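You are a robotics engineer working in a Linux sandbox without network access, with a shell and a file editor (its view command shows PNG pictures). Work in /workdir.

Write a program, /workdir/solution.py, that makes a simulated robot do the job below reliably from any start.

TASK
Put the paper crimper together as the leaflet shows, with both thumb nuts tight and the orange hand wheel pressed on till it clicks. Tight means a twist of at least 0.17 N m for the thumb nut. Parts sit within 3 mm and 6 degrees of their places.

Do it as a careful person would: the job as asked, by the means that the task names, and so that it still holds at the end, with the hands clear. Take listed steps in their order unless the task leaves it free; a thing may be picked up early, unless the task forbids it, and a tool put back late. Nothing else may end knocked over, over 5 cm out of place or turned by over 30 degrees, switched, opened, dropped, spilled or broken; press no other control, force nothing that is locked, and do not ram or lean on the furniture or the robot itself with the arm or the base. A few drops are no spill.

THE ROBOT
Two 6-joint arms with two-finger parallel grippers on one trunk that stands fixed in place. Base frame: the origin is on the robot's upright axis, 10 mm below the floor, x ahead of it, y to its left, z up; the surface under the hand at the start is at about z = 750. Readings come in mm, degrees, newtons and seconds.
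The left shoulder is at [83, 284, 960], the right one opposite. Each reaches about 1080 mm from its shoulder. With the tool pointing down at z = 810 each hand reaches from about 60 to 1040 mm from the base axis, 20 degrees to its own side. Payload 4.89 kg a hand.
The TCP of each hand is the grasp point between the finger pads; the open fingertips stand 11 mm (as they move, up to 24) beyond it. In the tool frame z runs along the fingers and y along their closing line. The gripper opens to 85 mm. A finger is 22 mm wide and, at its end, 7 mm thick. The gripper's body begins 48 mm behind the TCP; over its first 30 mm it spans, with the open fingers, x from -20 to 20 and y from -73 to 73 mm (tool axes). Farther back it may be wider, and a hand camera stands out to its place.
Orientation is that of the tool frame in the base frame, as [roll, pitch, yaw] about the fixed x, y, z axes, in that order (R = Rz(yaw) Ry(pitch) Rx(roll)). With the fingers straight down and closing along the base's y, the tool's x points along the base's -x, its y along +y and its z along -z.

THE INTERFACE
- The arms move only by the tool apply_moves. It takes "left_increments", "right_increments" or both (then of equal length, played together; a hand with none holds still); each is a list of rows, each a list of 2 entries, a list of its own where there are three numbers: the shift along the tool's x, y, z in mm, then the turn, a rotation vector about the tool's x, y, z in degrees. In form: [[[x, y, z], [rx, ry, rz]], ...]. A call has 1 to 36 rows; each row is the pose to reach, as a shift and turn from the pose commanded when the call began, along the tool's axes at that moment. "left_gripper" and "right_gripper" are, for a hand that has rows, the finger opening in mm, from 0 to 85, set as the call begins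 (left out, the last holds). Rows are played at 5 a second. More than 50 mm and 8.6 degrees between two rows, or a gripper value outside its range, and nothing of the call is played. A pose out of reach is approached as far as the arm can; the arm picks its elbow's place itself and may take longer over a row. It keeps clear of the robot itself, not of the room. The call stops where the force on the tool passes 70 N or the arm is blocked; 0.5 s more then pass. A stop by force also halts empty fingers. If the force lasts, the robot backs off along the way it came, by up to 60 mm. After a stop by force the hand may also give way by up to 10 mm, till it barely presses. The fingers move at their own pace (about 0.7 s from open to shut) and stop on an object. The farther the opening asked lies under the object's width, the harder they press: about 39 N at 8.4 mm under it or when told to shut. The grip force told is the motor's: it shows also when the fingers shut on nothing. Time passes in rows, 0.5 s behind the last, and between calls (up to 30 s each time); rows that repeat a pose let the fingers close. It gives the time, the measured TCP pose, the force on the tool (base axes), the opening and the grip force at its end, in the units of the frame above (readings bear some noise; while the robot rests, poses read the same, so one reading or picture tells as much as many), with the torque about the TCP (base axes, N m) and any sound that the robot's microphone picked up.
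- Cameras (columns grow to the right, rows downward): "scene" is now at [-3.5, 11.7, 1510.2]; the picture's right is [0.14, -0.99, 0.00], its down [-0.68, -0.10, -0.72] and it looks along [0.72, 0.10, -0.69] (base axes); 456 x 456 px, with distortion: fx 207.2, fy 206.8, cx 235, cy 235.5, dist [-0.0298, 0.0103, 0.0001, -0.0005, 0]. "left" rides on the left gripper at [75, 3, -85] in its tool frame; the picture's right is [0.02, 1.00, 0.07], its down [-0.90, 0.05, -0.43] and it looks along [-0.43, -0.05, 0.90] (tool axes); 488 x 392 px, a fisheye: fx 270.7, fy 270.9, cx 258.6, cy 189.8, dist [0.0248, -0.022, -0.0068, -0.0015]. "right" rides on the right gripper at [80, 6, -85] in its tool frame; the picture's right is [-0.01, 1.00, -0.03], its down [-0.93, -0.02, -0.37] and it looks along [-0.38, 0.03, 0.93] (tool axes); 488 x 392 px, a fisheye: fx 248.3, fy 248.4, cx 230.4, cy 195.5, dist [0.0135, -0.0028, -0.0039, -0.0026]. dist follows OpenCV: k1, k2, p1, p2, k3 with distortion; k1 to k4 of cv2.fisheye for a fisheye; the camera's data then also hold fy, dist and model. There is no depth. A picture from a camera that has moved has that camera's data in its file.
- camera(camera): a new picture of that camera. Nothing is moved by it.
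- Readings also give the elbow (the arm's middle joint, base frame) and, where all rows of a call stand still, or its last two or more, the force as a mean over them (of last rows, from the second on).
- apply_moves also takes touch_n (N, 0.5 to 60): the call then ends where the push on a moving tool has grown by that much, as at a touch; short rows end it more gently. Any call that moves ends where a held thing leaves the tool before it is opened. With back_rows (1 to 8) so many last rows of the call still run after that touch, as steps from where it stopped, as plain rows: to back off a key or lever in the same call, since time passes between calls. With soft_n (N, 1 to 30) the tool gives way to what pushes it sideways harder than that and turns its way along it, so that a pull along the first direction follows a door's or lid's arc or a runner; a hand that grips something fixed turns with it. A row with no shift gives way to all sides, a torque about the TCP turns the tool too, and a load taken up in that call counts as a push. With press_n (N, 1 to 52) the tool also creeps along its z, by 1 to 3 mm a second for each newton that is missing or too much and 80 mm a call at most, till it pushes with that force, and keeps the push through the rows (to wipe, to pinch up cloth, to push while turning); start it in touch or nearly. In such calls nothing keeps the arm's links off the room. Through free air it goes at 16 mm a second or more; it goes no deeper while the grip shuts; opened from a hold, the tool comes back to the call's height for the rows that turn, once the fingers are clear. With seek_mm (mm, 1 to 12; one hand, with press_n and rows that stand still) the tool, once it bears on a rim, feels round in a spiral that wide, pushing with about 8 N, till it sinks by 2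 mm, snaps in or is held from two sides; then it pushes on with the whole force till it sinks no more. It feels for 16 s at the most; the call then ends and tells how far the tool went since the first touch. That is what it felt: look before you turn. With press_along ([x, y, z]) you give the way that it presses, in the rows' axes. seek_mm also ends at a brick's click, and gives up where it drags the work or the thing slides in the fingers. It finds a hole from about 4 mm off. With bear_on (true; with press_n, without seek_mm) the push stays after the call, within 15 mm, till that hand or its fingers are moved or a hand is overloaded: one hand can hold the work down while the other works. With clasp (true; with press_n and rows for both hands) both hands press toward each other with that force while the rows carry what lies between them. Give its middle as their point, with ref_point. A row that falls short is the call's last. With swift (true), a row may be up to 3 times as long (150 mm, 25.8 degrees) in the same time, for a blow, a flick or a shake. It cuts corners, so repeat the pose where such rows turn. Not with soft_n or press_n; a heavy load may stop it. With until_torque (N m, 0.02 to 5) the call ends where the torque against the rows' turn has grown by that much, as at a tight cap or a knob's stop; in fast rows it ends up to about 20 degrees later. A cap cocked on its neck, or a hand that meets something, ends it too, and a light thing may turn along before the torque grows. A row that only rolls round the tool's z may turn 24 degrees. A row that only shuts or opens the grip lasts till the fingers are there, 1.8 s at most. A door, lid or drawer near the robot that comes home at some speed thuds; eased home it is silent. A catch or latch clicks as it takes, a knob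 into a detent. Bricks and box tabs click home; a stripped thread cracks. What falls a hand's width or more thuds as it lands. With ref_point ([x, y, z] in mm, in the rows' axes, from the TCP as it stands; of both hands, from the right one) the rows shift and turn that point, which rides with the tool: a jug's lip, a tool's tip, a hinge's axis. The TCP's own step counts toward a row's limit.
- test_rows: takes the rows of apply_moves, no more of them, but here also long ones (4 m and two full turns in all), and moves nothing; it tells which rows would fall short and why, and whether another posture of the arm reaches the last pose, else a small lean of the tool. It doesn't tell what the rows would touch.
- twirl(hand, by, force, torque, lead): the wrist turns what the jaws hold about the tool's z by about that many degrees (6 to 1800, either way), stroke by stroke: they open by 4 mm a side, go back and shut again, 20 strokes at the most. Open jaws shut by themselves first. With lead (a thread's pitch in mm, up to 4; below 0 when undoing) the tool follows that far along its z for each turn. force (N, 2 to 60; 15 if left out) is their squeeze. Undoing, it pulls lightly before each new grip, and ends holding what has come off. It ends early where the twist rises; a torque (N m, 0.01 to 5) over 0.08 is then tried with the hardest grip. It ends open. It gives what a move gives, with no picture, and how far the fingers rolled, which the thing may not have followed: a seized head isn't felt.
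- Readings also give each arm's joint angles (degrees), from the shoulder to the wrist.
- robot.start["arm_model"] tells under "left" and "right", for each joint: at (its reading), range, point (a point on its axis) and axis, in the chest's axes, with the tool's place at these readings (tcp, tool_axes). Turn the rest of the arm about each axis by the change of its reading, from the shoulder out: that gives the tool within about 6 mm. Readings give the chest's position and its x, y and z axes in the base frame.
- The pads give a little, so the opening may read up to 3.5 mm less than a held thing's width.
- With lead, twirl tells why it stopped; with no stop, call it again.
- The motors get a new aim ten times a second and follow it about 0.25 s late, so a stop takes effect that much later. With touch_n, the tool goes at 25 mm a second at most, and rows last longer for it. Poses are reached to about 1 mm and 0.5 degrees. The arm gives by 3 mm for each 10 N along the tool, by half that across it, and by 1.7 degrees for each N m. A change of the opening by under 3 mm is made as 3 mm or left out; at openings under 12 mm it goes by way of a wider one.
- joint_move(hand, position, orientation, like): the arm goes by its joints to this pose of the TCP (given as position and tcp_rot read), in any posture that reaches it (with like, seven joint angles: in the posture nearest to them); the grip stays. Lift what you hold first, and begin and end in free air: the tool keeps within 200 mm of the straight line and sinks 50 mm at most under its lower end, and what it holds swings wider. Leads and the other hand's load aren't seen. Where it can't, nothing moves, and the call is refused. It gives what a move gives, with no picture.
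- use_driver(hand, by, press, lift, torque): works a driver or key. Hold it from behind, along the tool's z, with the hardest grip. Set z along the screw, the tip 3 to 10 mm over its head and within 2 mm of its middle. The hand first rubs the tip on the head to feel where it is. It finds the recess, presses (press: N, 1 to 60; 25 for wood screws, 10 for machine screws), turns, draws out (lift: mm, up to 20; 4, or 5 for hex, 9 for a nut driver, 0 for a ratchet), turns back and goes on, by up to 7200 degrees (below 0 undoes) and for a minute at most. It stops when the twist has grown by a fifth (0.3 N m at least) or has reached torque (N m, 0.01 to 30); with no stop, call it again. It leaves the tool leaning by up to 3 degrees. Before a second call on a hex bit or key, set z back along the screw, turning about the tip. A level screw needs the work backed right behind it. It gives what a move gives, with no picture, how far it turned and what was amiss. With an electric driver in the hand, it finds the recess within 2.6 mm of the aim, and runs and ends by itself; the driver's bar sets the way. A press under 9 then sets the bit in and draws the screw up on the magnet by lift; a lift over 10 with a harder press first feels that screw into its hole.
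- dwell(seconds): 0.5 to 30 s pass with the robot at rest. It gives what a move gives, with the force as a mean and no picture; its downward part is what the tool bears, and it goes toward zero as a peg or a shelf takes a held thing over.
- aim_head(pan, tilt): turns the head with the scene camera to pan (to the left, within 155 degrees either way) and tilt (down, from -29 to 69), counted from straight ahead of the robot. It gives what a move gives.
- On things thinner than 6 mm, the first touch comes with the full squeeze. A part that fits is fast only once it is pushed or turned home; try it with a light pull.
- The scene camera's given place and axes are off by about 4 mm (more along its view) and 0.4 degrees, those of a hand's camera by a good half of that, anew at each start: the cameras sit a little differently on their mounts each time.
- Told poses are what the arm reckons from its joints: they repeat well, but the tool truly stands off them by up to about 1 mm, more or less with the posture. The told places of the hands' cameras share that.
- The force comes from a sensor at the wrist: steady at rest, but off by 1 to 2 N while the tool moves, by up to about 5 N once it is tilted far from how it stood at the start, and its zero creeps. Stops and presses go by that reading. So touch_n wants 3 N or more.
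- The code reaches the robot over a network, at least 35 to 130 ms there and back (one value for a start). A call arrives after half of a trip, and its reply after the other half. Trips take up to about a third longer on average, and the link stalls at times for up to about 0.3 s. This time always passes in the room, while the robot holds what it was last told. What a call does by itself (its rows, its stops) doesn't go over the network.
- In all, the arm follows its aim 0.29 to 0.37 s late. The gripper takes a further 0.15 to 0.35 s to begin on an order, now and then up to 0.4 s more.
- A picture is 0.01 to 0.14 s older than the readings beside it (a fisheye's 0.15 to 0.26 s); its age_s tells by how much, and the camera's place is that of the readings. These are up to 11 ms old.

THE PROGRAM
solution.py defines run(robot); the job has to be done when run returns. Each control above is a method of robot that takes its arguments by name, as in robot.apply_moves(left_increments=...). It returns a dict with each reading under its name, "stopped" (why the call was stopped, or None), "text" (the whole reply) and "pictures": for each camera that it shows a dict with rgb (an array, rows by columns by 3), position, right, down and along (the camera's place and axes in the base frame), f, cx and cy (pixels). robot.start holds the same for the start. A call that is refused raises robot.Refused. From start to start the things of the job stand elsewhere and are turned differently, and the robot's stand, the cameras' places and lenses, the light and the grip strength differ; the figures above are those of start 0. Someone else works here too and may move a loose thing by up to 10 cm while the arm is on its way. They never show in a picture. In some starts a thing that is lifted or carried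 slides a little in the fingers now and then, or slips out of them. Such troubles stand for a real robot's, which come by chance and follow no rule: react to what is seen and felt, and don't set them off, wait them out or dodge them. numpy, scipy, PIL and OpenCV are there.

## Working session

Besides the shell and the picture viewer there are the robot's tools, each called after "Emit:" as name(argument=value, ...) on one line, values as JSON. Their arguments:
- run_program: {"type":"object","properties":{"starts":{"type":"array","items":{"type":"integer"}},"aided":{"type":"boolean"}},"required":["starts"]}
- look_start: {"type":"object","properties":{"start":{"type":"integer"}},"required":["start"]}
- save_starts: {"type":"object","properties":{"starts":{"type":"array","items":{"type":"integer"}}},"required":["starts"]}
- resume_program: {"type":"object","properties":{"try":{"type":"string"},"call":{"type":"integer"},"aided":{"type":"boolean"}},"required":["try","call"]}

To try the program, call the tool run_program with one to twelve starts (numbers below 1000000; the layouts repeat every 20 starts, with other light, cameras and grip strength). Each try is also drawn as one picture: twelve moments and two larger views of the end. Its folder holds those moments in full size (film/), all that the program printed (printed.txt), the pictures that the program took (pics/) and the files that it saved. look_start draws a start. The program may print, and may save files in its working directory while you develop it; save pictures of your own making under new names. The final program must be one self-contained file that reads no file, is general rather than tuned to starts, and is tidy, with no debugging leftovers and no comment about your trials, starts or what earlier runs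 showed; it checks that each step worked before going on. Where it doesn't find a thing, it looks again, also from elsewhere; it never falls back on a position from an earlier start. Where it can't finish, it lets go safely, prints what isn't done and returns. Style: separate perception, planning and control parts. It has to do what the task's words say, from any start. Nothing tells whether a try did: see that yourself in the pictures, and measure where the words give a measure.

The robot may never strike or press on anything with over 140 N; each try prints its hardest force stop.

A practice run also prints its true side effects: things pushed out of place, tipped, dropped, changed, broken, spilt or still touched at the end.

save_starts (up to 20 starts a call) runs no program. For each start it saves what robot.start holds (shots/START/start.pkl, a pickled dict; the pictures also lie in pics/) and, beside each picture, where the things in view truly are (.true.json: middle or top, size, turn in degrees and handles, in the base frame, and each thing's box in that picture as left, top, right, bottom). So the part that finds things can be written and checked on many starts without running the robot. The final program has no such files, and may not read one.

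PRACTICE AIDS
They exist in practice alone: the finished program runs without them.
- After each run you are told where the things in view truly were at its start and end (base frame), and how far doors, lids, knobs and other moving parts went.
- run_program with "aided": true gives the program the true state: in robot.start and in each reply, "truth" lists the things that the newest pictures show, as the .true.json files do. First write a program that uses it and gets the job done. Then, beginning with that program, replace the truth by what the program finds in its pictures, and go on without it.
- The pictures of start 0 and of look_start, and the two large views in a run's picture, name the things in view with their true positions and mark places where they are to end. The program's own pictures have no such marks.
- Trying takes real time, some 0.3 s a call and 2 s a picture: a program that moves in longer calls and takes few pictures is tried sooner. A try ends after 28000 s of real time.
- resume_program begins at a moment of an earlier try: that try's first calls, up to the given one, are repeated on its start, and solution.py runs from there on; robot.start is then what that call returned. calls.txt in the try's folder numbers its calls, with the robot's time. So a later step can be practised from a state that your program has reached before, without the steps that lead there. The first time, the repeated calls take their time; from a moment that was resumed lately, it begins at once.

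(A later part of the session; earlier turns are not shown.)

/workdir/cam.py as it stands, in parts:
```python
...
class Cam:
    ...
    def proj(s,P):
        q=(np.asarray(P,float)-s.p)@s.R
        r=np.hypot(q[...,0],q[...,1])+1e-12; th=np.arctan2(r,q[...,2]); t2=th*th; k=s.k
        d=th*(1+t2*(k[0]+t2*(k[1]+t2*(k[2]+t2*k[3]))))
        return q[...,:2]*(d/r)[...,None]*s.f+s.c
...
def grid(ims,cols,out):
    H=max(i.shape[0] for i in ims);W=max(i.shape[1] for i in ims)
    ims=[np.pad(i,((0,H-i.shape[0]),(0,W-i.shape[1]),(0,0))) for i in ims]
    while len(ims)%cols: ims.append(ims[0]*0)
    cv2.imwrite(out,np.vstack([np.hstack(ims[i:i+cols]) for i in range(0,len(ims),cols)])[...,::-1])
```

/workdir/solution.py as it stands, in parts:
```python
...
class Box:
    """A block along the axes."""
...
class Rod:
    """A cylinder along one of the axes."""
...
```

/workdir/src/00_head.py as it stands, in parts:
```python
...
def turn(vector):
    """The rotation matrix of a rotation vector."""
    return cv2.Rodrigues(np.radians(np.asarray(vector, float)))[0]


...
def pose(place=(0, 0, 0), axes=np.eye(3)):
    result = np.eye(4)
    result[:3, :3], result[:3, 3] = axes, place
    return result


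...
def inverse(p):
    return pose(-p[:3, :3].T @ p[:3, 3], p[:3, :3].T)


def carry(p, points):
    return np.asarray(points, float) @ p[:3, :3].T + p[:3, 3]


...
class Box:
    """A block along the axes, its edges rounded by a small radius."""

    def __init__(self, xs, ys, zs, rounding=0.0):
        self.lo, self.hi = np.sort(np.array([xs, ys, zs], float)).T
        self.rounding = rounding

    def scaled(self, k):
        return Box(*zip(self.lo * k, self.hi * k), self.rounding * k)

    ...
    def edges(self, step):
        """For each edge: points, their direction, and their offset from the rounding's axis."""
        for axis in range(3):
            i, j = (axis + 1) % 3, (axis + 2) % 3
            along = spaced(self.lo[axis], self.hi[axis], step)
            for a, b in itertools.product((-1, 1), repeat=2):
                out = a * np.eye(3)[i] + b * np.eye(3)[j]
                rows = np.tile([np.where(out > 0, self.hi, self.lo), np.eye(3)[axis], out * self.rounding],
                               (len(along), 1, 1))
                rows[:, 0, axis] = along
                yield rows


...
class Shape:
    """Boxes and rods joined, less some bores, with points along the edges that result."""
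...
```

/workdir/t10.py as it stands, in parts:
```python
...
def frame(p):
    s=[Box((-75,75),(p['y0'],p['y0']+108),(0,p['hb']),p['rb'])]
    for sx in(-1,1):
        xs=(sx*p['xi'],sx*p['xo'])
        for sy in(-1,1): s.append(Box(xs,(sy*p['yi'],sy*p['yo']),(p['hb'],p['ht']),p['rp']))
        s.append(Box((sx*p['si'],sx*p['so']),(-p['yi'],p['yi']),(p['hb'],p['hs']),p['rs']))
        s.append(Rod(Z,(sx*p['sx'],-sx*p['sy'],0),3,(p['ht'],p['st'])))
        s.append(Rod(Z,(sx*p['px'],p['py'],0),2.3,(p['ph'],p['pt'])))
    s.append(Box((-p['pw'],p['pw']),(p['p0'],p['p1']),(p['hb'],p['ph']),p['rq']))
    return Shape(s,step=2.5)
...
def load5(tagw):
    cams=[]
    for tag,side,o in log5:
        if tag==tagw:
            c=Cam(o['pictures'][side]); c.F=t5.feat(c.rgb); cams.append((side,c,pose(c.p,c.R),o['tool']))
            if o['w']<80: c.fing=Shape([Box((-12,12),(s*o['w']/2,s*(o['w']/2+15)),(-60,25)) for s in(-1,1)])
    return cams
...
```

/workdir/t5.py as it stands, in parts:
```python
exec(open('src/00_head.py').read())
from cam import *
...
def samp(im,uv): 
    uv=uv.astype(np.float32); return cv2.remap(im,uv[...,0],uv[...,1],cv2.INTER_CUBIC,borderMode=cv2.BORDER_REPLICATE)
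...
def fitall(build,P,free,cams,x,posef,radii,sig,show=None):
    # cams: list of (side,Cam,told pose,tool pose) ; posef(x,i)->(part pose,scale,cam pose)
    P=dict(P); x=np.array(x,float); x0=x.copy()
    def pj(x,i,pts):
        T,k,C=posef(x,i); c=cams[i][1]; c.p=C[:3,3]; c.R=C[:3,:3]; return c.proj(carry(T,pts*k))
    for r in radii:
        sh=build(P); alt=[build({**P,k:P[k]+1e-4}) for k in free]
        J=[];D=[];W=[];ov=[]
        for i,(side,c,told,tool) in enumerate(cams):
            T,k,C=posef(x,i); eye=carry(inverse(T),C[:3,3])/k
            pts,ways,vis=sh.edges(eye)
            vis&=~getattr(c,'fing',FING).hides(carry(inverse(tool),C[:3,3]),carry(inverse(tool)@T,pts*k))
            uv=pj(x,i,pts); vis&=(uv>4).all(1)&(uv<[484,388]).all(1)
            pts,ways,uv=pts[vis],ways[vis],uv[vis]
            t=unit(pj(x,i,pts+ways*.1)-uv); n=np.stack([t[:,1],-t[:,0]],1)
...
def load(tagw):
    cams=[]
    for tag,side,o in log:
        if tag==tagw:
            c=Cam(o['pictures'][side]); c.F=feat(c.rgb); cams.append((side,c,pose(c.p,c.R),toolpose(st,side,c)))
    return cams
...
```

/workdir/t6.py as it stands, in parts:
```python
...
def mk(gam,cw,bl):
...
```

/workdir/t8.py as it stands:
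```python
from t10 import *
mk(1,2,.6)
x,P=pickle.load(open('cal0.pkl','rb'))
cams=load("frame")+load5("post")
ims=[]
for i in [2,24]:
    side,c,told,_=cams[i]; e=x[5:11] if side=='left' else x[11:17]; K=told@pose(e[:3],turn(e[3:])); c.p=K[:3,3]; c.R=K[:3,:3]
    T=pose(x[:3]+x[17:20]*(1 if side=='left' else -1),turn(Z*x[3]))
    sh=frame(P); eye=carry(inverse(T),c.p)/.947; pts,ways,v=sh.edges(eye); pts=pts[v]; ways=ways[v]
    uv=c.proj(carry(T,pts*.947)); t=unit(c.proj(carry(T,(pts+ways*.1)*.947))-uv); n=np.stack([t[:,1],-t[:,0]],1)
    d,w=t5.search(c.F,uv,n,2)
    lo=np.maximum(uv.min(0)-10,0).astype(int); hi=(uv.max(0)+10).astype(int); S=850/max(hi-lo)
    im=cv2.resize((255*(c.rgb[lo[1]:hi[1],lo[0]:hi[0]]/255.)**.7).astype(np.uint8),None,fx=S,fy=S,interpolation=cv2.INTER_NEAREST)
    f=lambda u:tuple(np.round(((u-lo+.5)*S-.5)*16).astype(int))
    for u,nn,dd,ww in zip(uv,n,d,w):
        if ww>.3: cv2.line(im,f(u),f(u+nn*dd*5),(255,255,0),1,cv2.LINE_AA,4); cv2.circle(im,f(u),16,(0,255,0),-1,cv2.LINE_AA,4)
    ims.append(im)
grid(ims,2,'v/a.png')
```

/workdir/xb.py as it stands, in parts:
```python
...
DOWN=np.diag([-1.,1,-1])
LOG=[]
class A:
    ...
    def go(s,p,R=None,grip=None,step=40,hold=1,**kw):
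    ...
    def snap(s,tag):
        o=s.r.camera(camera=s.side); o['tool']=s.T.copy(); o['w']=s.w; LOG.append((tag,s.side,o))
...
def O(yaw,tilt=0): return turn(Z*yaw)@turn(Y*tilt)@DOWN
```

View /workdir/v/a.png

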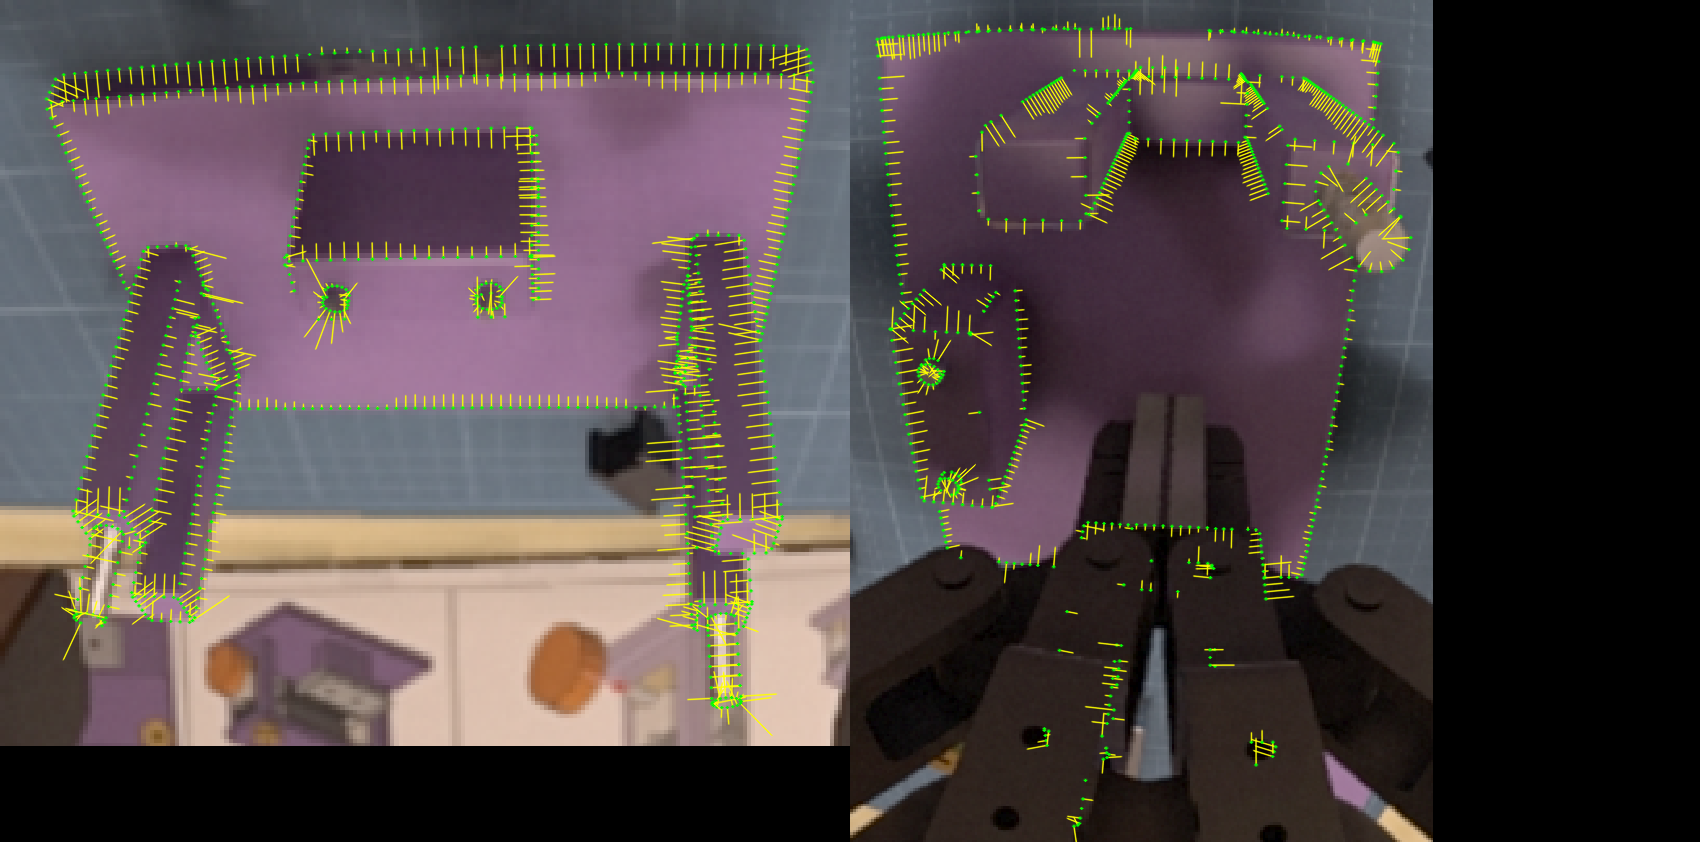

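```bash
cd /workdir; cat > t11.py <<'E'
from t10 import *
mk(1,1.5,.6)
x,P=pickle.load(open('cal0.pkl','rb'))
cams=load('frame')+load5('post')
T=pose(x[:3]+x[17:20],turn(Z*x[3])); k=x[4]/100
ims=[]
def plane(i,o,u,v,w,h,ppm):
    side,c,told,_=cams[i]; e=x[5:11]; K=told@pose(e[:3],turn(e[3:])); c.p=K[:3,3]; c.R=K[:3,:3]
    a,b=np.meshgrid(np.arange(w*ppm)/ppm,np.arange(h*ppm)/ppm)
    m=c.proj(carry(T,(np.array(o)+a[...,None]*u+b[...,None]*v)*k))
    im=(255*(samp(c.rgb,m)/255.)**.7).astype(np.uint8)
    for g in range(0,w,10): im[::6,g*ppm]=(0,255,0)
    for g in range(0,h,10): im[g*ppm,::6]=(0,255,0)
    return im
ims=[plane(2,(-80,-24.5,110),X,-Z,160,110,5),plane(4,(-66,50,110),-Y,-Z,100,110,5),plane(8,(66,-50,110),Y,-Z,100,110,5)]
cv2.imwrite('v/a.png',np.hstack(ims)[...,::-1])
i=2;side,c,told,_=cams[i]
for z in (20,30,40,50,60,70):
    uv=c.proj(carry(T,np.array([-60.5,-24.5,z])*k)); u,v=np.round(uv).astype(int); print(z,c.rgb[v,u-14:u+15,0])
E
python3 t11.py
```

```text
20 [ 73  73  73  73  70  64  61  49  43  48  50  51  51  50  49  49  49  46  47  51  77 100 109 110 109 107  97  82  74]
30 [ 82  82  77  71  64  65  64  57  48  54  57  56  55  55  55  53  54  55  53  54  71  96 109 102  87  77  75  73  70]
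40 [82 75 70 82 90 85 69 55 50 53 57 56 54 56 55 55 54 56 54 53 55 71 79 80 79 78 75 76 78]
50 [64 54 50 51 57 64 67 57 52 54 58 58 57 58 58 58 58 57 57 56 55 65 75 79 78 77 77 80 82]
60 [51 51 55 58 66 68 60 52 58 59 60 59 58 59 60 60 60 60 59 58 64 75 83 79 77 77 79 79 77]
70 [52 46 52 55 63 64 59 47 57 61 61 61 61 61 61 62 62 61 61 61 63 74 81 79 78 82 88 81 78]
```

View /workdir/v/a.png

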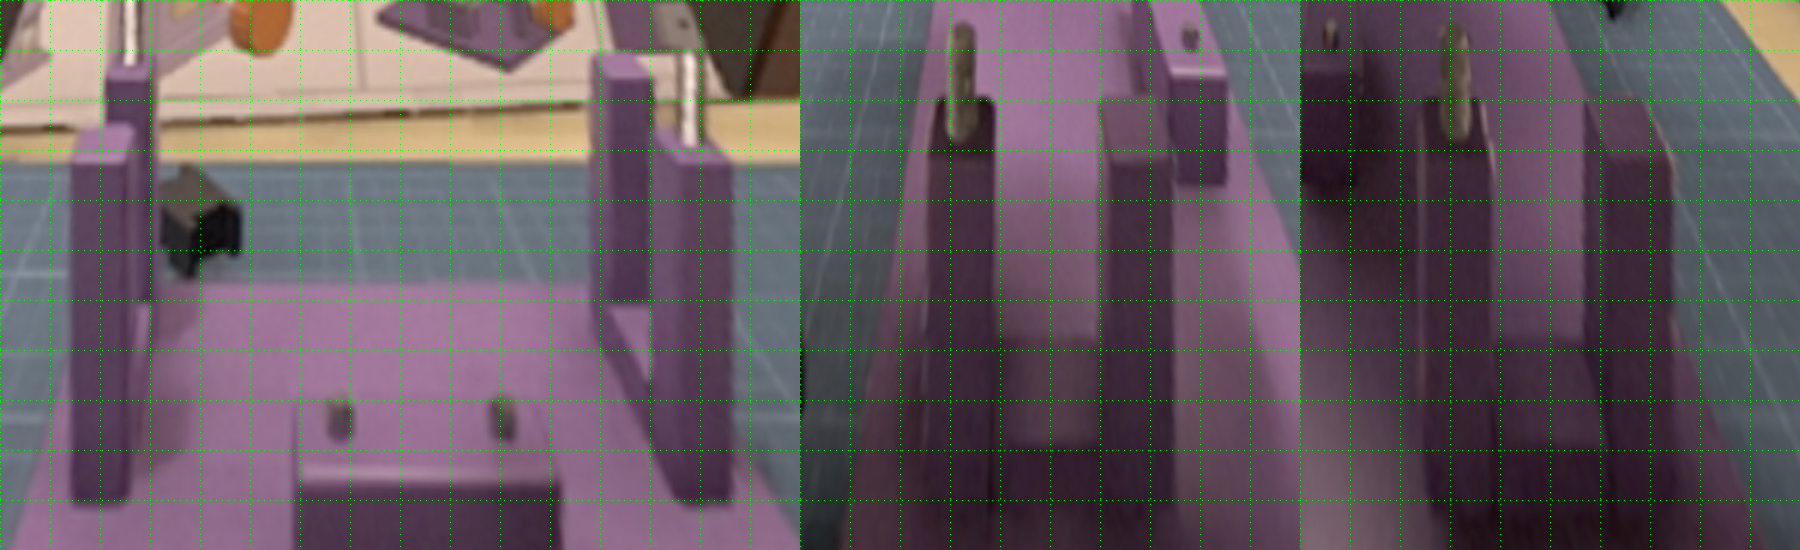

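```bash
cd /workdir; cat > t12.py <<'E'
from t10 import *
P1=dict(y0=-68,hb=10,xi=55,xo=66,si=55,so=66,yi=11,yo=25,ht=79.5,hs=24,sx=60.5,sy=18,st=99,px=14,py=-47,ph=45,pt=50,pw=22,p0=-56,p1=-38,rb=1.5,rp=.5,rs=.5,rq=1.5)
mk(1,1.5,.7)
cams=load('frame')
def posef(x,i):
    e=x[5:11] if cams[i][0]=='left' else x[11:17]
    off=x[17:20]*(1 if cams[i][0]=='left' else -1)
    return pose(x[:3]+off,turn(Z*(x[3]))),x[4]/100,cams[i][2]@pose(e[:3],turn(e[3:]))
x=np.r_[606.8,60.7,761.4,-85.8,94.7,np.zeros(15)]; sig=[9,9,.001,9,.0001]+[2,2,2,.3,.3,.3]*2+[1,1,1]
x,P,ims=fitall(frame,P1,[k for k in P1 if k not in('pt',)],cams,x,posef,[4,3,2,2,2,2,2,2],sig)
print(x); print({k:round(float(v),2) for k,v in P.items()})
pickle.dump((x,P),open('cal0.pkl','wb'))
E
python3 t12.py; sed -i 's/\[2,24\]/[2,13]/' t8.py; python3 t8.py
cat > t13.py <<'E'
from t10 import *
mk(1,1.5,.7)
xc,_=pickle.load(open('cal0.pkl','rb'))
def bearing(h,top,bot):
    def b(p):
        s=[Box((-p['s'],p['s']),(-p['w'],p['w']),(0,h))]+[Box((k*p['s'],k*9.5),(-15,15),(0,h)) for k in(-1,1)]
        return Shape(s,[Rod(X,(0,0,z),p['r'],(-9.5,9.5)) for z in ([h]*top+[0]*bot)],step=1)
    return b,dict(s=6,w=10.5,r=4.2)
def roller(L):
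    def b(p): return Shape([Rod(X,(0,0,0),p['R'],(-p['b'],p['b'])),Rod(X,(0,0,0),p['rc'],(-p['c'],p['c'])),Rod(X,(0,0,0),p['r'],(-p['e'],p['f']))])
    return b,dict(R=11.6,b=35,rc=5.5,c=50.5,r=3.6,e=70.5,f=L-70.5)
M={'white bearing':bearing(24,1,1)+((499,165,761.4,-143),),'brass bearing':bearing(14,1,0)+((504,306,761.4,89),),'black bearing':bearing(16,0,1)+((467,74,761.4,-26),),
'long roller':roller(156.5)+((594.5,278.3,776.4,-86),),'short roller':roller(141)+((661,283,772.4,-115),),
'crimper bridge':(lambda p:Shape([Box((-72,72),(-26,26),(0,8))],[Rod(Z,(k*p['x'],-k*p['y'],0),p['r'],(0,8)) for k in(-1,1)]),dict(x=60.5,y=18,r=3.6),(689,-156,768,-84)),
'feed plate':(lambda p:Shape([Box((-36,36),(-17,17),(0,p['t']))]+[Box((k*p['l'],k*36),(-17,17),(p['t'],11)) for k in(-1,1)],[Rod(Z,(k*p['x'],p['y'],0),p['r'],(0,p['t'])) for k in(-1,1)]),dict(x=14,y=0,r=2.8,t=6,l=33),(596,-120,768,-89)),
'thumb nut':(lambda p:Shape([Rod(Z,(0,0,0),p['R'],(p['h'],14)),Rod(Z,(0,0,0),7,(0,p['h']))],[Rod(Z,(0,0,0),p['r'],(0,14))],1),dict(R=12.3,h=4,r=3),(532,-145,761.4,0)),
'hand wheel':(lambda p:Shape([Rod(Z,(0,0,0),p['R'],(p['h'],20)),Rod(Z,(0,0,0),9,(0,p['h']))]),dict(R=21,h=6),(489,-26,761.4,0))}
out=[]
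for n,(b,P,x) in M.items():
    cams=load(n)
    def posef(x,i):
        e=xc[5:11] if cams[i][0]=='left' else xc[11:17]
        return pose(x[:3],turn(Z*(x[3]))),.947,cams[i][2]@pose(e[:3],turn(e[3:]))
    x,P,ims=fitall(b,P,list(P),cams,x,posef,[4,3,2,2,2,2,1.5],[3,3,3,3],380)
    print(n,x,{k:round(float(v),2) for k,v in P.items()}); out.append(ims[1])
grid(out,5,'v/b.png')
E
python3 t13.py
```

```text
med [0.39 0.46 0.39 0.38 0.35 0.47 0.37 0.36 0.41 0.49 0.4  0.31 0.37 0.37 0.49 0.35 0.45 0.35 0.28 0.35]
[606.99  60.76 761.4  -85.82  94.7   -1.08   0.15  -1.43  -0.12   0.23   0.39  -0.23   1.56  -1.75  -0.02   0.17   0.19   0.33  -0.12   0.29]
{'y0': -68.17, 'hb': 10.49, 'xi': 55.08, 'xo': 66.34, 'si': 54.43, 'so': 67.28, 'yi': 11.23, 'yo': 25.06, 'ht': 80.48, 'hs': 25.81, 'sx': 60.81, 'sy': 18.27, 'st': 98.92, 'px': 13.84, 'py': -47.64, 'ph': 46.2, 'pt': 50.0, 'pw': 22.65, 'p0': -56.77, 'p1': -38.55, 'rb': -0.56, 'rp': 1.44, 'rs': 2.0, 'rq': 3.23}Traceback (most recent call last):
  File "/workdir/t13.py", line 24, in <module>
    x,P,ims=fitall(b,P,list(P),cams,x,posef,[4,3,2,2,2,2,1.5],[3,3,3,3],380)
            ~~~~~~^^^^^^^^^^^^^^^^^^^^^^^^^^^^^^^^^^^^^^^^^^^^^^^^^^^^^^^^^^
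  File "/workdir/t5.py", line 51, in fitall
    j=[((pj(x+1e-4*e,i,pts)-uv)*n).sum(1)/1e-4 for e in np.eye(len(x))]+[((pj(x,i,a.edges(eye)[0][vis])-uv)*n).sum(1)/1e-4 for a in alt]
                                                                                  ~~~~~~~~~~~~~~~^^^^^
IndexError: boolean index did not match indexed array along axis 0; size of axis is 626 but size of corresponding boolean axis is 618
```

View /workdir/v/a.png

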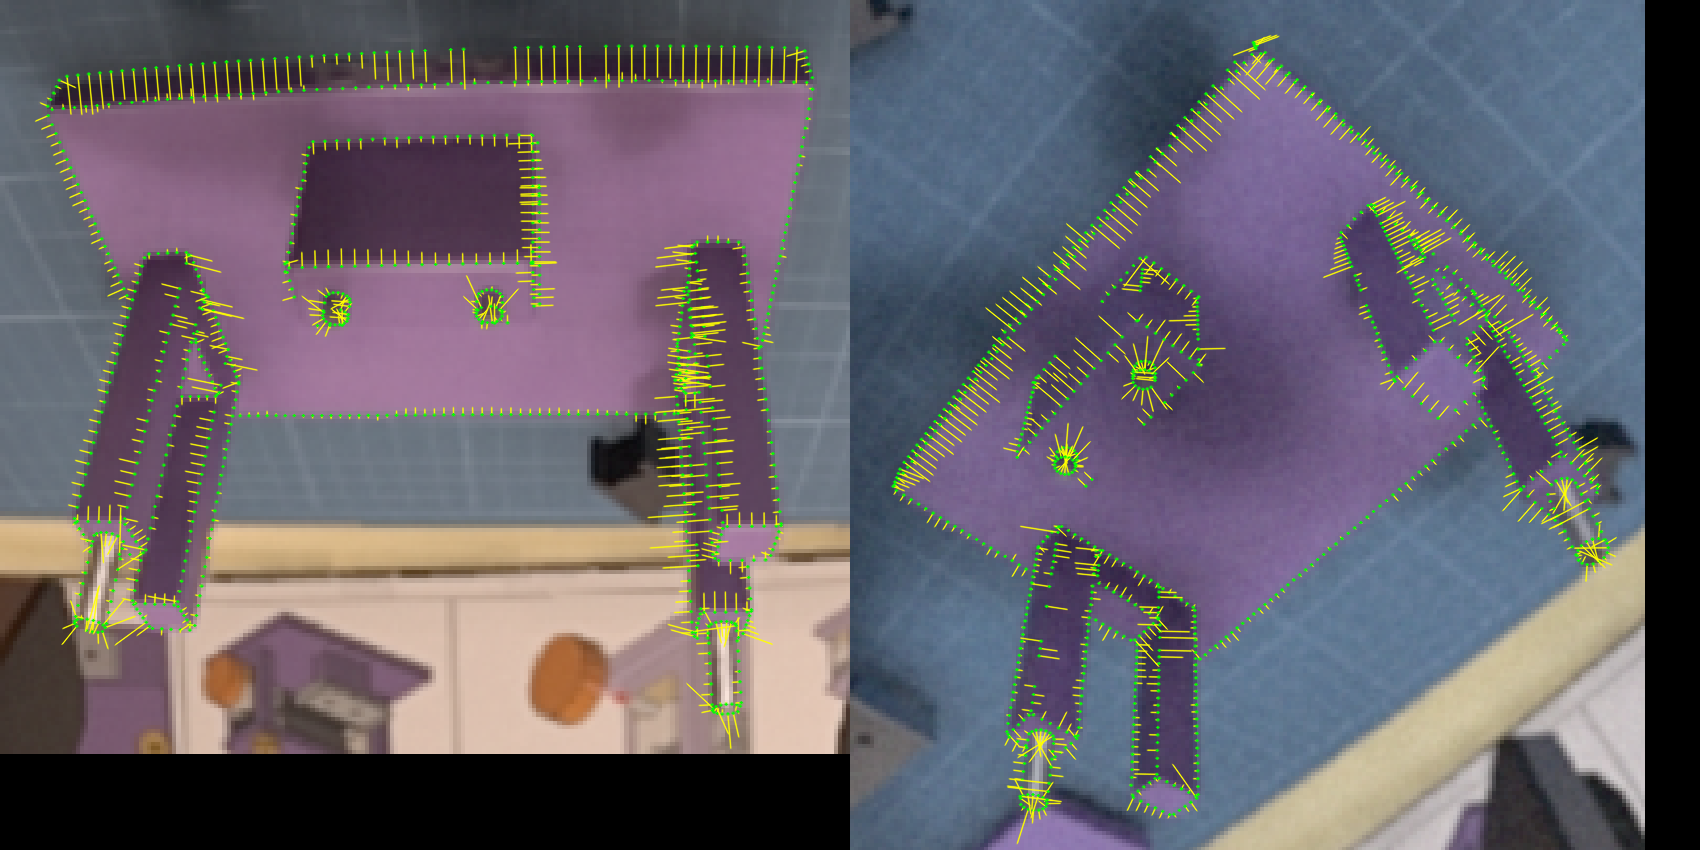

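```bash
cd /workdir; python3 - <<'E'
s=open('src/00_head.py').read()
s=s.replace('''its edges rounded by a small radius."""''','''its edges rounded by a small radius (one for all, or one for each direction)."""''')
s=s.replace("self.rounding = rounding","self.rounding = np.ones(3) * rounding").replace("out * self.rounding]","out * self.rounding[axis]]")
open('src/00_head.py','w').write(s)
t=open('t10.py').read()
t=t.replace("Box((-75,75),(p['y0'],p['y0']+108),(0,p['hb']),p['rb'])","Box((-p['bx'],p['bx']),(p['y0'],p['y1']),(p['z0'],p['hb']),p['rb'])").replace("(p['hb'],p['ht']),p['rp'])","(p['hb']-3,p['ht']),(p['rt'],p['rt'],p['rp']))").replace("(p['hb'],p['ph']),p['rq'])","(p['hb'],p['ph']),(p['rq'],p['rq'],p['rv']))").replace("(p['hb'],p['hs']),p['rs'])","(p['hb']-3,p['hs']),p['rs'])").replace("(sx*p['si'],sx*p['so']),(-p['yi'],p['yi'])","xs,(-18,18)")
open('t10.py','w').write(t)
t=open('t12.py').read().replace("si=55,so=66,","bx=75,y1=40,z0=2,rt=2,rv=1.5,").replace("rb=1.5","rb=.5").replace('hs=24','hs=25')
open('t12.py','w').write(t)
t=open('t5.py').read().replace("sh=build(P); alt=[build({**P,k:P[k]+1e-4}) for k in free]","""
        while 1:
            sh=build(P); alt=[build({**P,k:P[k]+1e-4}) for k in free]
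            if all(len(a.creases)==len(sh.creases) for a in alt): break
            P={k:v+np.random.randn()*.003*(k in free) for k,v in P.items()}""")
open('t5.py','w').write(t)
E
python3 t12.py; python3 t13.py
```

```text
med [0.39 0.41 0.3  0.34 0.34 0.45 0.38 0.32 0.43 0.46 0.37 0.3  0.31 0.34 0.51 0.33 0.42 0.33 0.29 0.36]
[606.9   60.75 761.4  -85.77  94.7   -1.2   -0.04   0.08  -0.18   0.26   0.36  -0.32   1.38  -0.26  -0.07   0.19   0.15   0.33  -0.13   0.28]
{'y0': -67.24, 'hb': 10.3, 'xi': 54.83, 'xo': 65.78, 'bx': 74.33, 'y1': 39.2, 'z0': 2.81, 'rt': 0.98, 'rv': 2.72, 'yi': 11.16, 'yo': 24.88, 'ht': 80.11, 'hs': 24.91, 'sx': 60.4, 'sy': 18.15, 'st': 98.5, 'px': 13.8, 'py': -47.26, 'ph': 46.14, 'pt': 50.0, 'pw': 22.27, 'p0': -56.42, 'p1': -38.17, 'rb': -2.12, 'rp': 1.28, 'rs': -1.91, 'rq': 4.37}
med [0.35 0.24 0.27]
white bearing [ 499.34  165.19  761.67 -143.27] {'s': 6.42, 'w': 10.72, 'r': 4.33}
med [0.34 0.29 0.22]
brass bearing [505.   306.26 761.26  88.82] {'s': 6.53, 'w': 10.68, 'r': 4.21}
med [0.38 0.19 0.21]
black bearing [467.13  73.88 761.51 -26.4 ] {'s': 6.5, 'w': 10.72, 'r': 3.92}
med [0.41 0.42 0.27]
long roller [595.58 278.26 776.4  -85.8 ] {'R': 11.14, 'b': 33.46, 'rc': 5.99, 'c': 50.1, 'r': 3.9, 'e': 70.83, 'f': 86.11}
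med [0.29 0.41 0.38]
short roller [ 661.99  282.85  772.58 -115.28] {'R': 11.33, 'b': 33.41, 'rc': 5.51, 'c': 50.07, 'r': 3.5, 'e': 70.61, 'f': 70.96}
med [0.26 0.36 0.17]
crimper bridge [ 688.81 -156.57  768.15  -83.71] {'x': 59.97, 'y': 17.95, 'r': 3.47}
med [0.39 0.28 0.35]
feed plate [ 595.95 -120.39  768.01  -88.78] {'x': 14.07, 'y': 0.11, 'r': 2.6, 't': 6.03, 'l': 33.35}
med [0.59 0.19 0.19]
thumb nut [ 531.43 -144.95  760.82    0.  ] {'R': 12.35, 'h': 4.19, 'r': 2.73}
med [0.25 0.17 0.17]
hand wheel [488.72 -26.35 761.39   0.  ] {'R': 21.03, 'h': 6.05}
```

View /workdir/v/b.png

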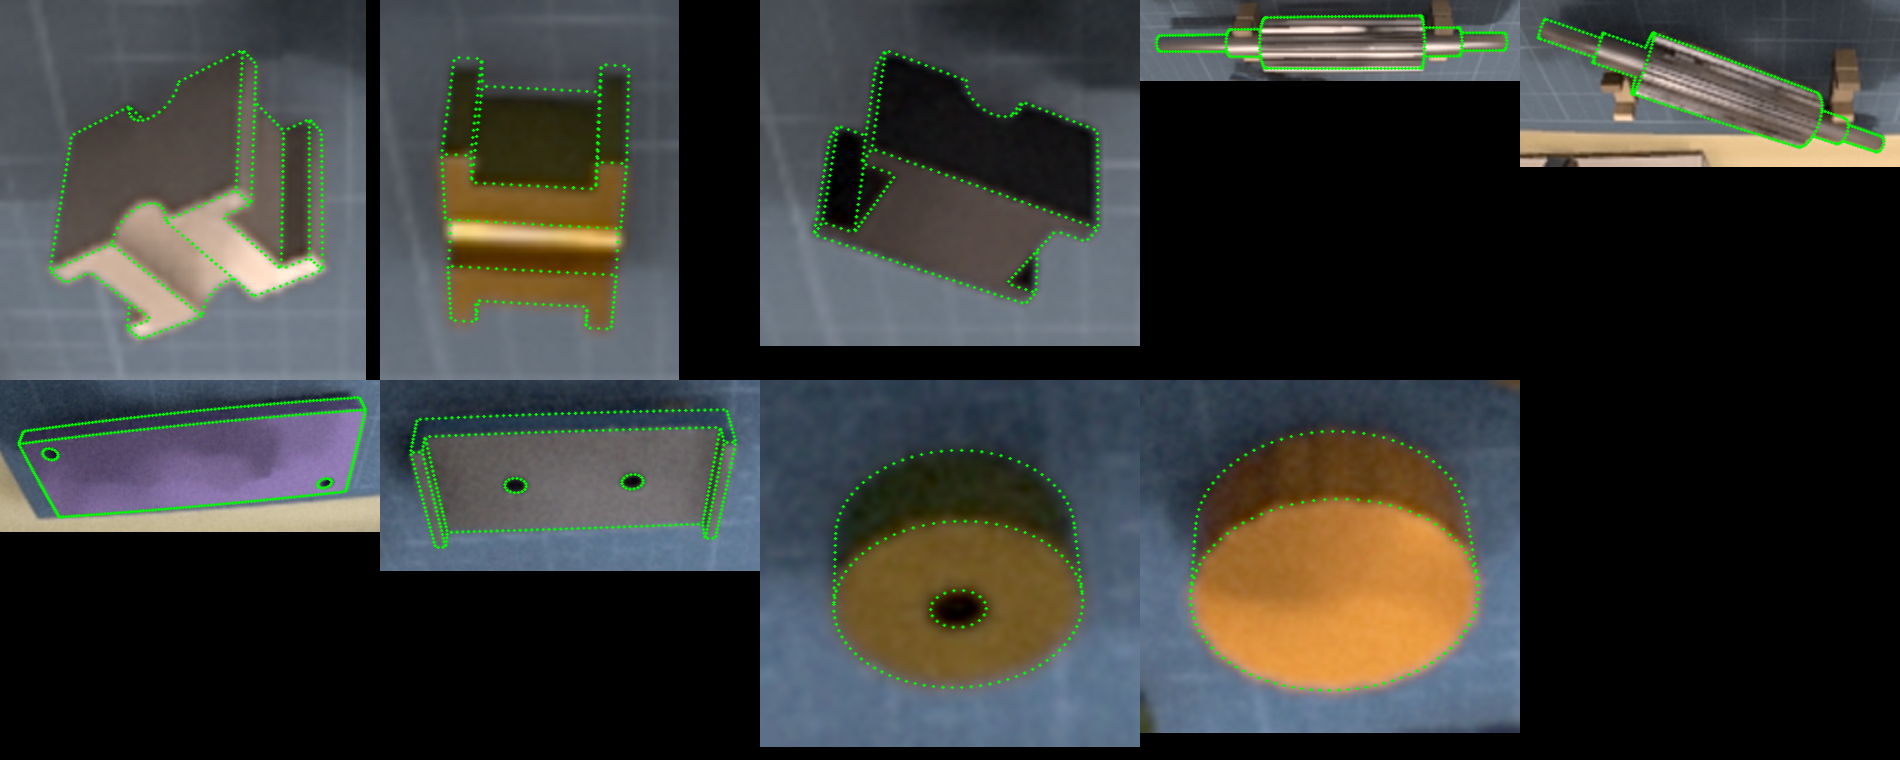

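```bash
cd /workdir
cat src/00_head.py xb.py > solution.py; cat >> solution.py <<'E'
def run(robot):
    L=A(robot,'left'); R=A(robot,'right')
    for V,S,sg in((L,R,1),(R,L,-1)):
        V.go([520,sg*250,1000],DOWN,grip=85)
        S.go([520,-sg*60,900],DOWN)
        V.go([520,sg*130,1040],O(-90*sg,-75),hold=3)
        for yaw,w in((0,20),(90,20),(90,50),(-90,34)):
            S.go([520,-sg*60,900],O(yaw*sg),grip=w,hold=4); V.snap('hand'); LOG[-1][2]['other']=S.T.copy(); LOG[-1][2]['ow']=S.w; S.snap('fingers')
        V.go([520,sg*250,1000],DOWN,grip=85)
    pickle.dump((robot.start,LOG),open('log.pkl','wb'))
E
```

```text
(no output)
```

Emit:
run_program(starts=[0], aided=true)

```text
start 0: the program ran to its end; ended at 49 s after 34 calls; force stops 0; side effects: none; picture: runs/006_start0/film.png
truly, at the start (base frame, mm): brass bearing middle [504.0, 306.0, 768.0], turned 89.0 degrees; brass bearing middle [450.0, 8.0, 768.0], turned 163.0 degrees; white bearing middle [499.0, 165.0, 773.0], turned -143.0 degrees; white bearing middle [440.0, 115.0, 773.0], turned -56.0 degrees; black bearing middle [467.0, 74.0, 769.0], turned -26.0 degrees; black bearing middle [672.0, 114.0, 769.0], turned -48.0 degrees; long roller middle [595.0, 271.0, 776.0], turned 4.0 degrees; short roller middle [661.0, 283.0, 772.0], turned -25.0 degrees; crimper bridge middle [689.0, -156.0, 772.0], turned -84.0 degrees; feed plate middle [596.0, -120.0, 773.0], turned -89.0 degrees; hand wheel middle [489.0, -26.0, 771.0], turned -61.0 degrees; thumb nut middle [538.0, -70.0, 768.0], turned 70.0 degrees; thumb nut middle [532.0, -145.0, 768.0], turned -26.0 degrees; crimper frame middle [593.0, 60.0, 808.0], turned -86.0 degrees; blue project board middle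 [569.0, 58.0, 764.0], turned -86.0 degrees; leaflet middle [861.0, 76.0, 883.0], turned -81.0 degrees
truly, at the end (base frame, mm): brass bearing middle [504.0, 306.0, 768.0], turned 89.0 degrees; brass bearing middle [450.0, 8.0, 768.0], turned 163.0 degrees; white bearing middle [499.0, 165.0, 773.0], turned -143.0 degrees; white bearing middle [440.0, 115.0, 773.0], turned -56.0 degrees; black bearing middle [467.0, 74.0, 769.0], turned -26.0 degrees; black bearing middle [672.0, 114.0, 769.0], turned -48.0 degrees; long roller middle [595.0, 271.0, 776.0], turned 4.0 degrees; short roller middle [661.0, 283.0, 772.0], turned -25.0 degrees; crimper bridge middle [689.0, -156.0, 772.0], turned -84.0 degrees; feed plate middle [596.0, -120.0, 773.0], turned -89.0 degrees; hand wheel middle [489.0, -26.0, 771.0], turned -61.0 degrees; thumb nut middle [538.0, -70.0, 768.0], turned 70.0 degrees; thumb nut middle [532.0, -145.0, 768.0], turned -26.0 degrees; crimper frame middle [593.0, 60.0, 808.0], turned -86.0 degrees; blue project board middle [569.0, 58.0, 764.0], turned -86.0 degrees; leaflet middle [861.0, 76.0, 883.0], turned -81.0 degrees
SHORT 26.2 [519.7 -58.6 900.3] [179.8, -0.2, 20.3] f [ 0.4 -0.2 -0.5] m [0.04, 0.05, -0.01] w 85.2 0.2 ['right hand out of reach, approached as far as the arm can: row 1 (row 1: joint 6 at its end (1 is at the shoulder); short by 11.0 mm and 8.0 degrees)']
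SHORT 34.7 [517.8  58.2 898.8] [179.0, 0.3, 179.4] f [ 0.6 -0.7  0.4] m [0.12, 0.11, 0.01] w 20.1 0.0 []
```

```bash
cd /workdir; cat > t14.py <<'E'
exec(open('src/00_head.py').read())
from cam import *
st,log=pickle.load(open('runs/006_start0/log.pkl','rb'))
ims=[]
for j,(tag,side,o) in enumerate([l for l in log if l[0]=='hand']):
    if j in(5,6): continue
    c=Cam(o['pictures'][side]); u=X if j%4==0 else Y; ppm=2
    a,b=np.meshgrid(np.arange(-130*ppm,130*ppm)/ppm,np.arange(-220*ppm,40*ppm)/ppm)
    m=c.proj(carry(o['other'],a[...,None]*u+b[...,None]*Z)).astype(np.float32)
    im=(255*(cv2.remap(c.rgb,m[...,0],m[...,1],cv2.INTER_CUBIC)/255.)**.6).astype(np.uint8)
    for g in range(10,260,20): im[::5,g*ppm]=(0,255,0) if g!=130 else (255,0,0)
    for g in range(0,260,20): im[g*ppm,::5]=(0,255,0) if g!=220 else (255,0,0)
    ims.append(im)
grid(ims,3,'v/a.png')
for s in range(0,20,2):
    st=pickle.load(open(f'shots/{s}/start.pkl','rb'))
    r=[]
    for side in('left','right'):
        T=pose(st[side+'_position'],Rotation.from_euler('xyz',st[side+'_tcp_rot'],degrees=True).as_matrix()); c=Cam(st['pictures'][side]); M=inverse(T)@pose(c.p,c.R)
        r+=[M[:3,3].round(0),M[:3,2].round(2),c.f[0],c.rgb.shape[:2]]
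    print(*r)
E
python3 t14.py
```

```text
[ 76.   2. -85.] [-0.43 -0.05  0.9 ] 270.7 (392, 488) [ 80.   6. -86.] [-0.37  0.03  0.93] 248.3 (392, 488)
[ 78.   5. -86.] [-0.49  0.05  0.87] 267.7 (392, 488) [ 83.  -4. -86.] [-0.46 -0.03  0.89] 252.6 (392, 488)
[ 81.   3. -86.] [-0.47  0.02  0.88] 246.2 (392, 488) [ 80.   5. -87.] [-0.47  0.06  0.88] 251.1 (392, 488)
[ 85.  -1. -86.] [-0.43 -0.02  0.9 ] 261.3 (392, 488) [ 83.  -1. -86.] [-0.36 -0.07  0.93] 262.6 (392, 488)
[ 78.  -5. -86.] [-0.48 -0.06  0.88] 262.9 (392, 488) [ 83.  -1. -83.] [-0.44 -0.02  0.9 ] 241.6 (392, 488)
[ 78.  -5. -84.] [-0.38  0.04  0.92] 262.6 (392, 488) [ 78.   4. -85.] [-0.43  0.07  0.9 ] 261.2 (392, 488)
[ 80.   3. -82.] [-0.46 -0.07  0.88] 254.7 (392, 488) [ 80.   5. -86.] [-0.36 -0.01  0.93] 258.3 (392, 488)
[ 78.  -4. -83.] [-0.39  0.06  0.92] 264.3 (392, 488) [ 82.  -2. -85.] [-0.37  0.02  0.93] 245.7 (392, 488)
[ 84.   2. -83.] [-0.47  0.04  0.88] 246.5 (392, 488) [ 85.  -6. -87.] [-0.5   0.07  0.86] 244.2 (392, 488)
[ 78.  -2. -83.] [-0.46 -0.06  0.89] 270.5 (392, 488) [ 78.  -0. -85.] [-0.51 -0.06  0.86] 261.0 (392, 488)
```

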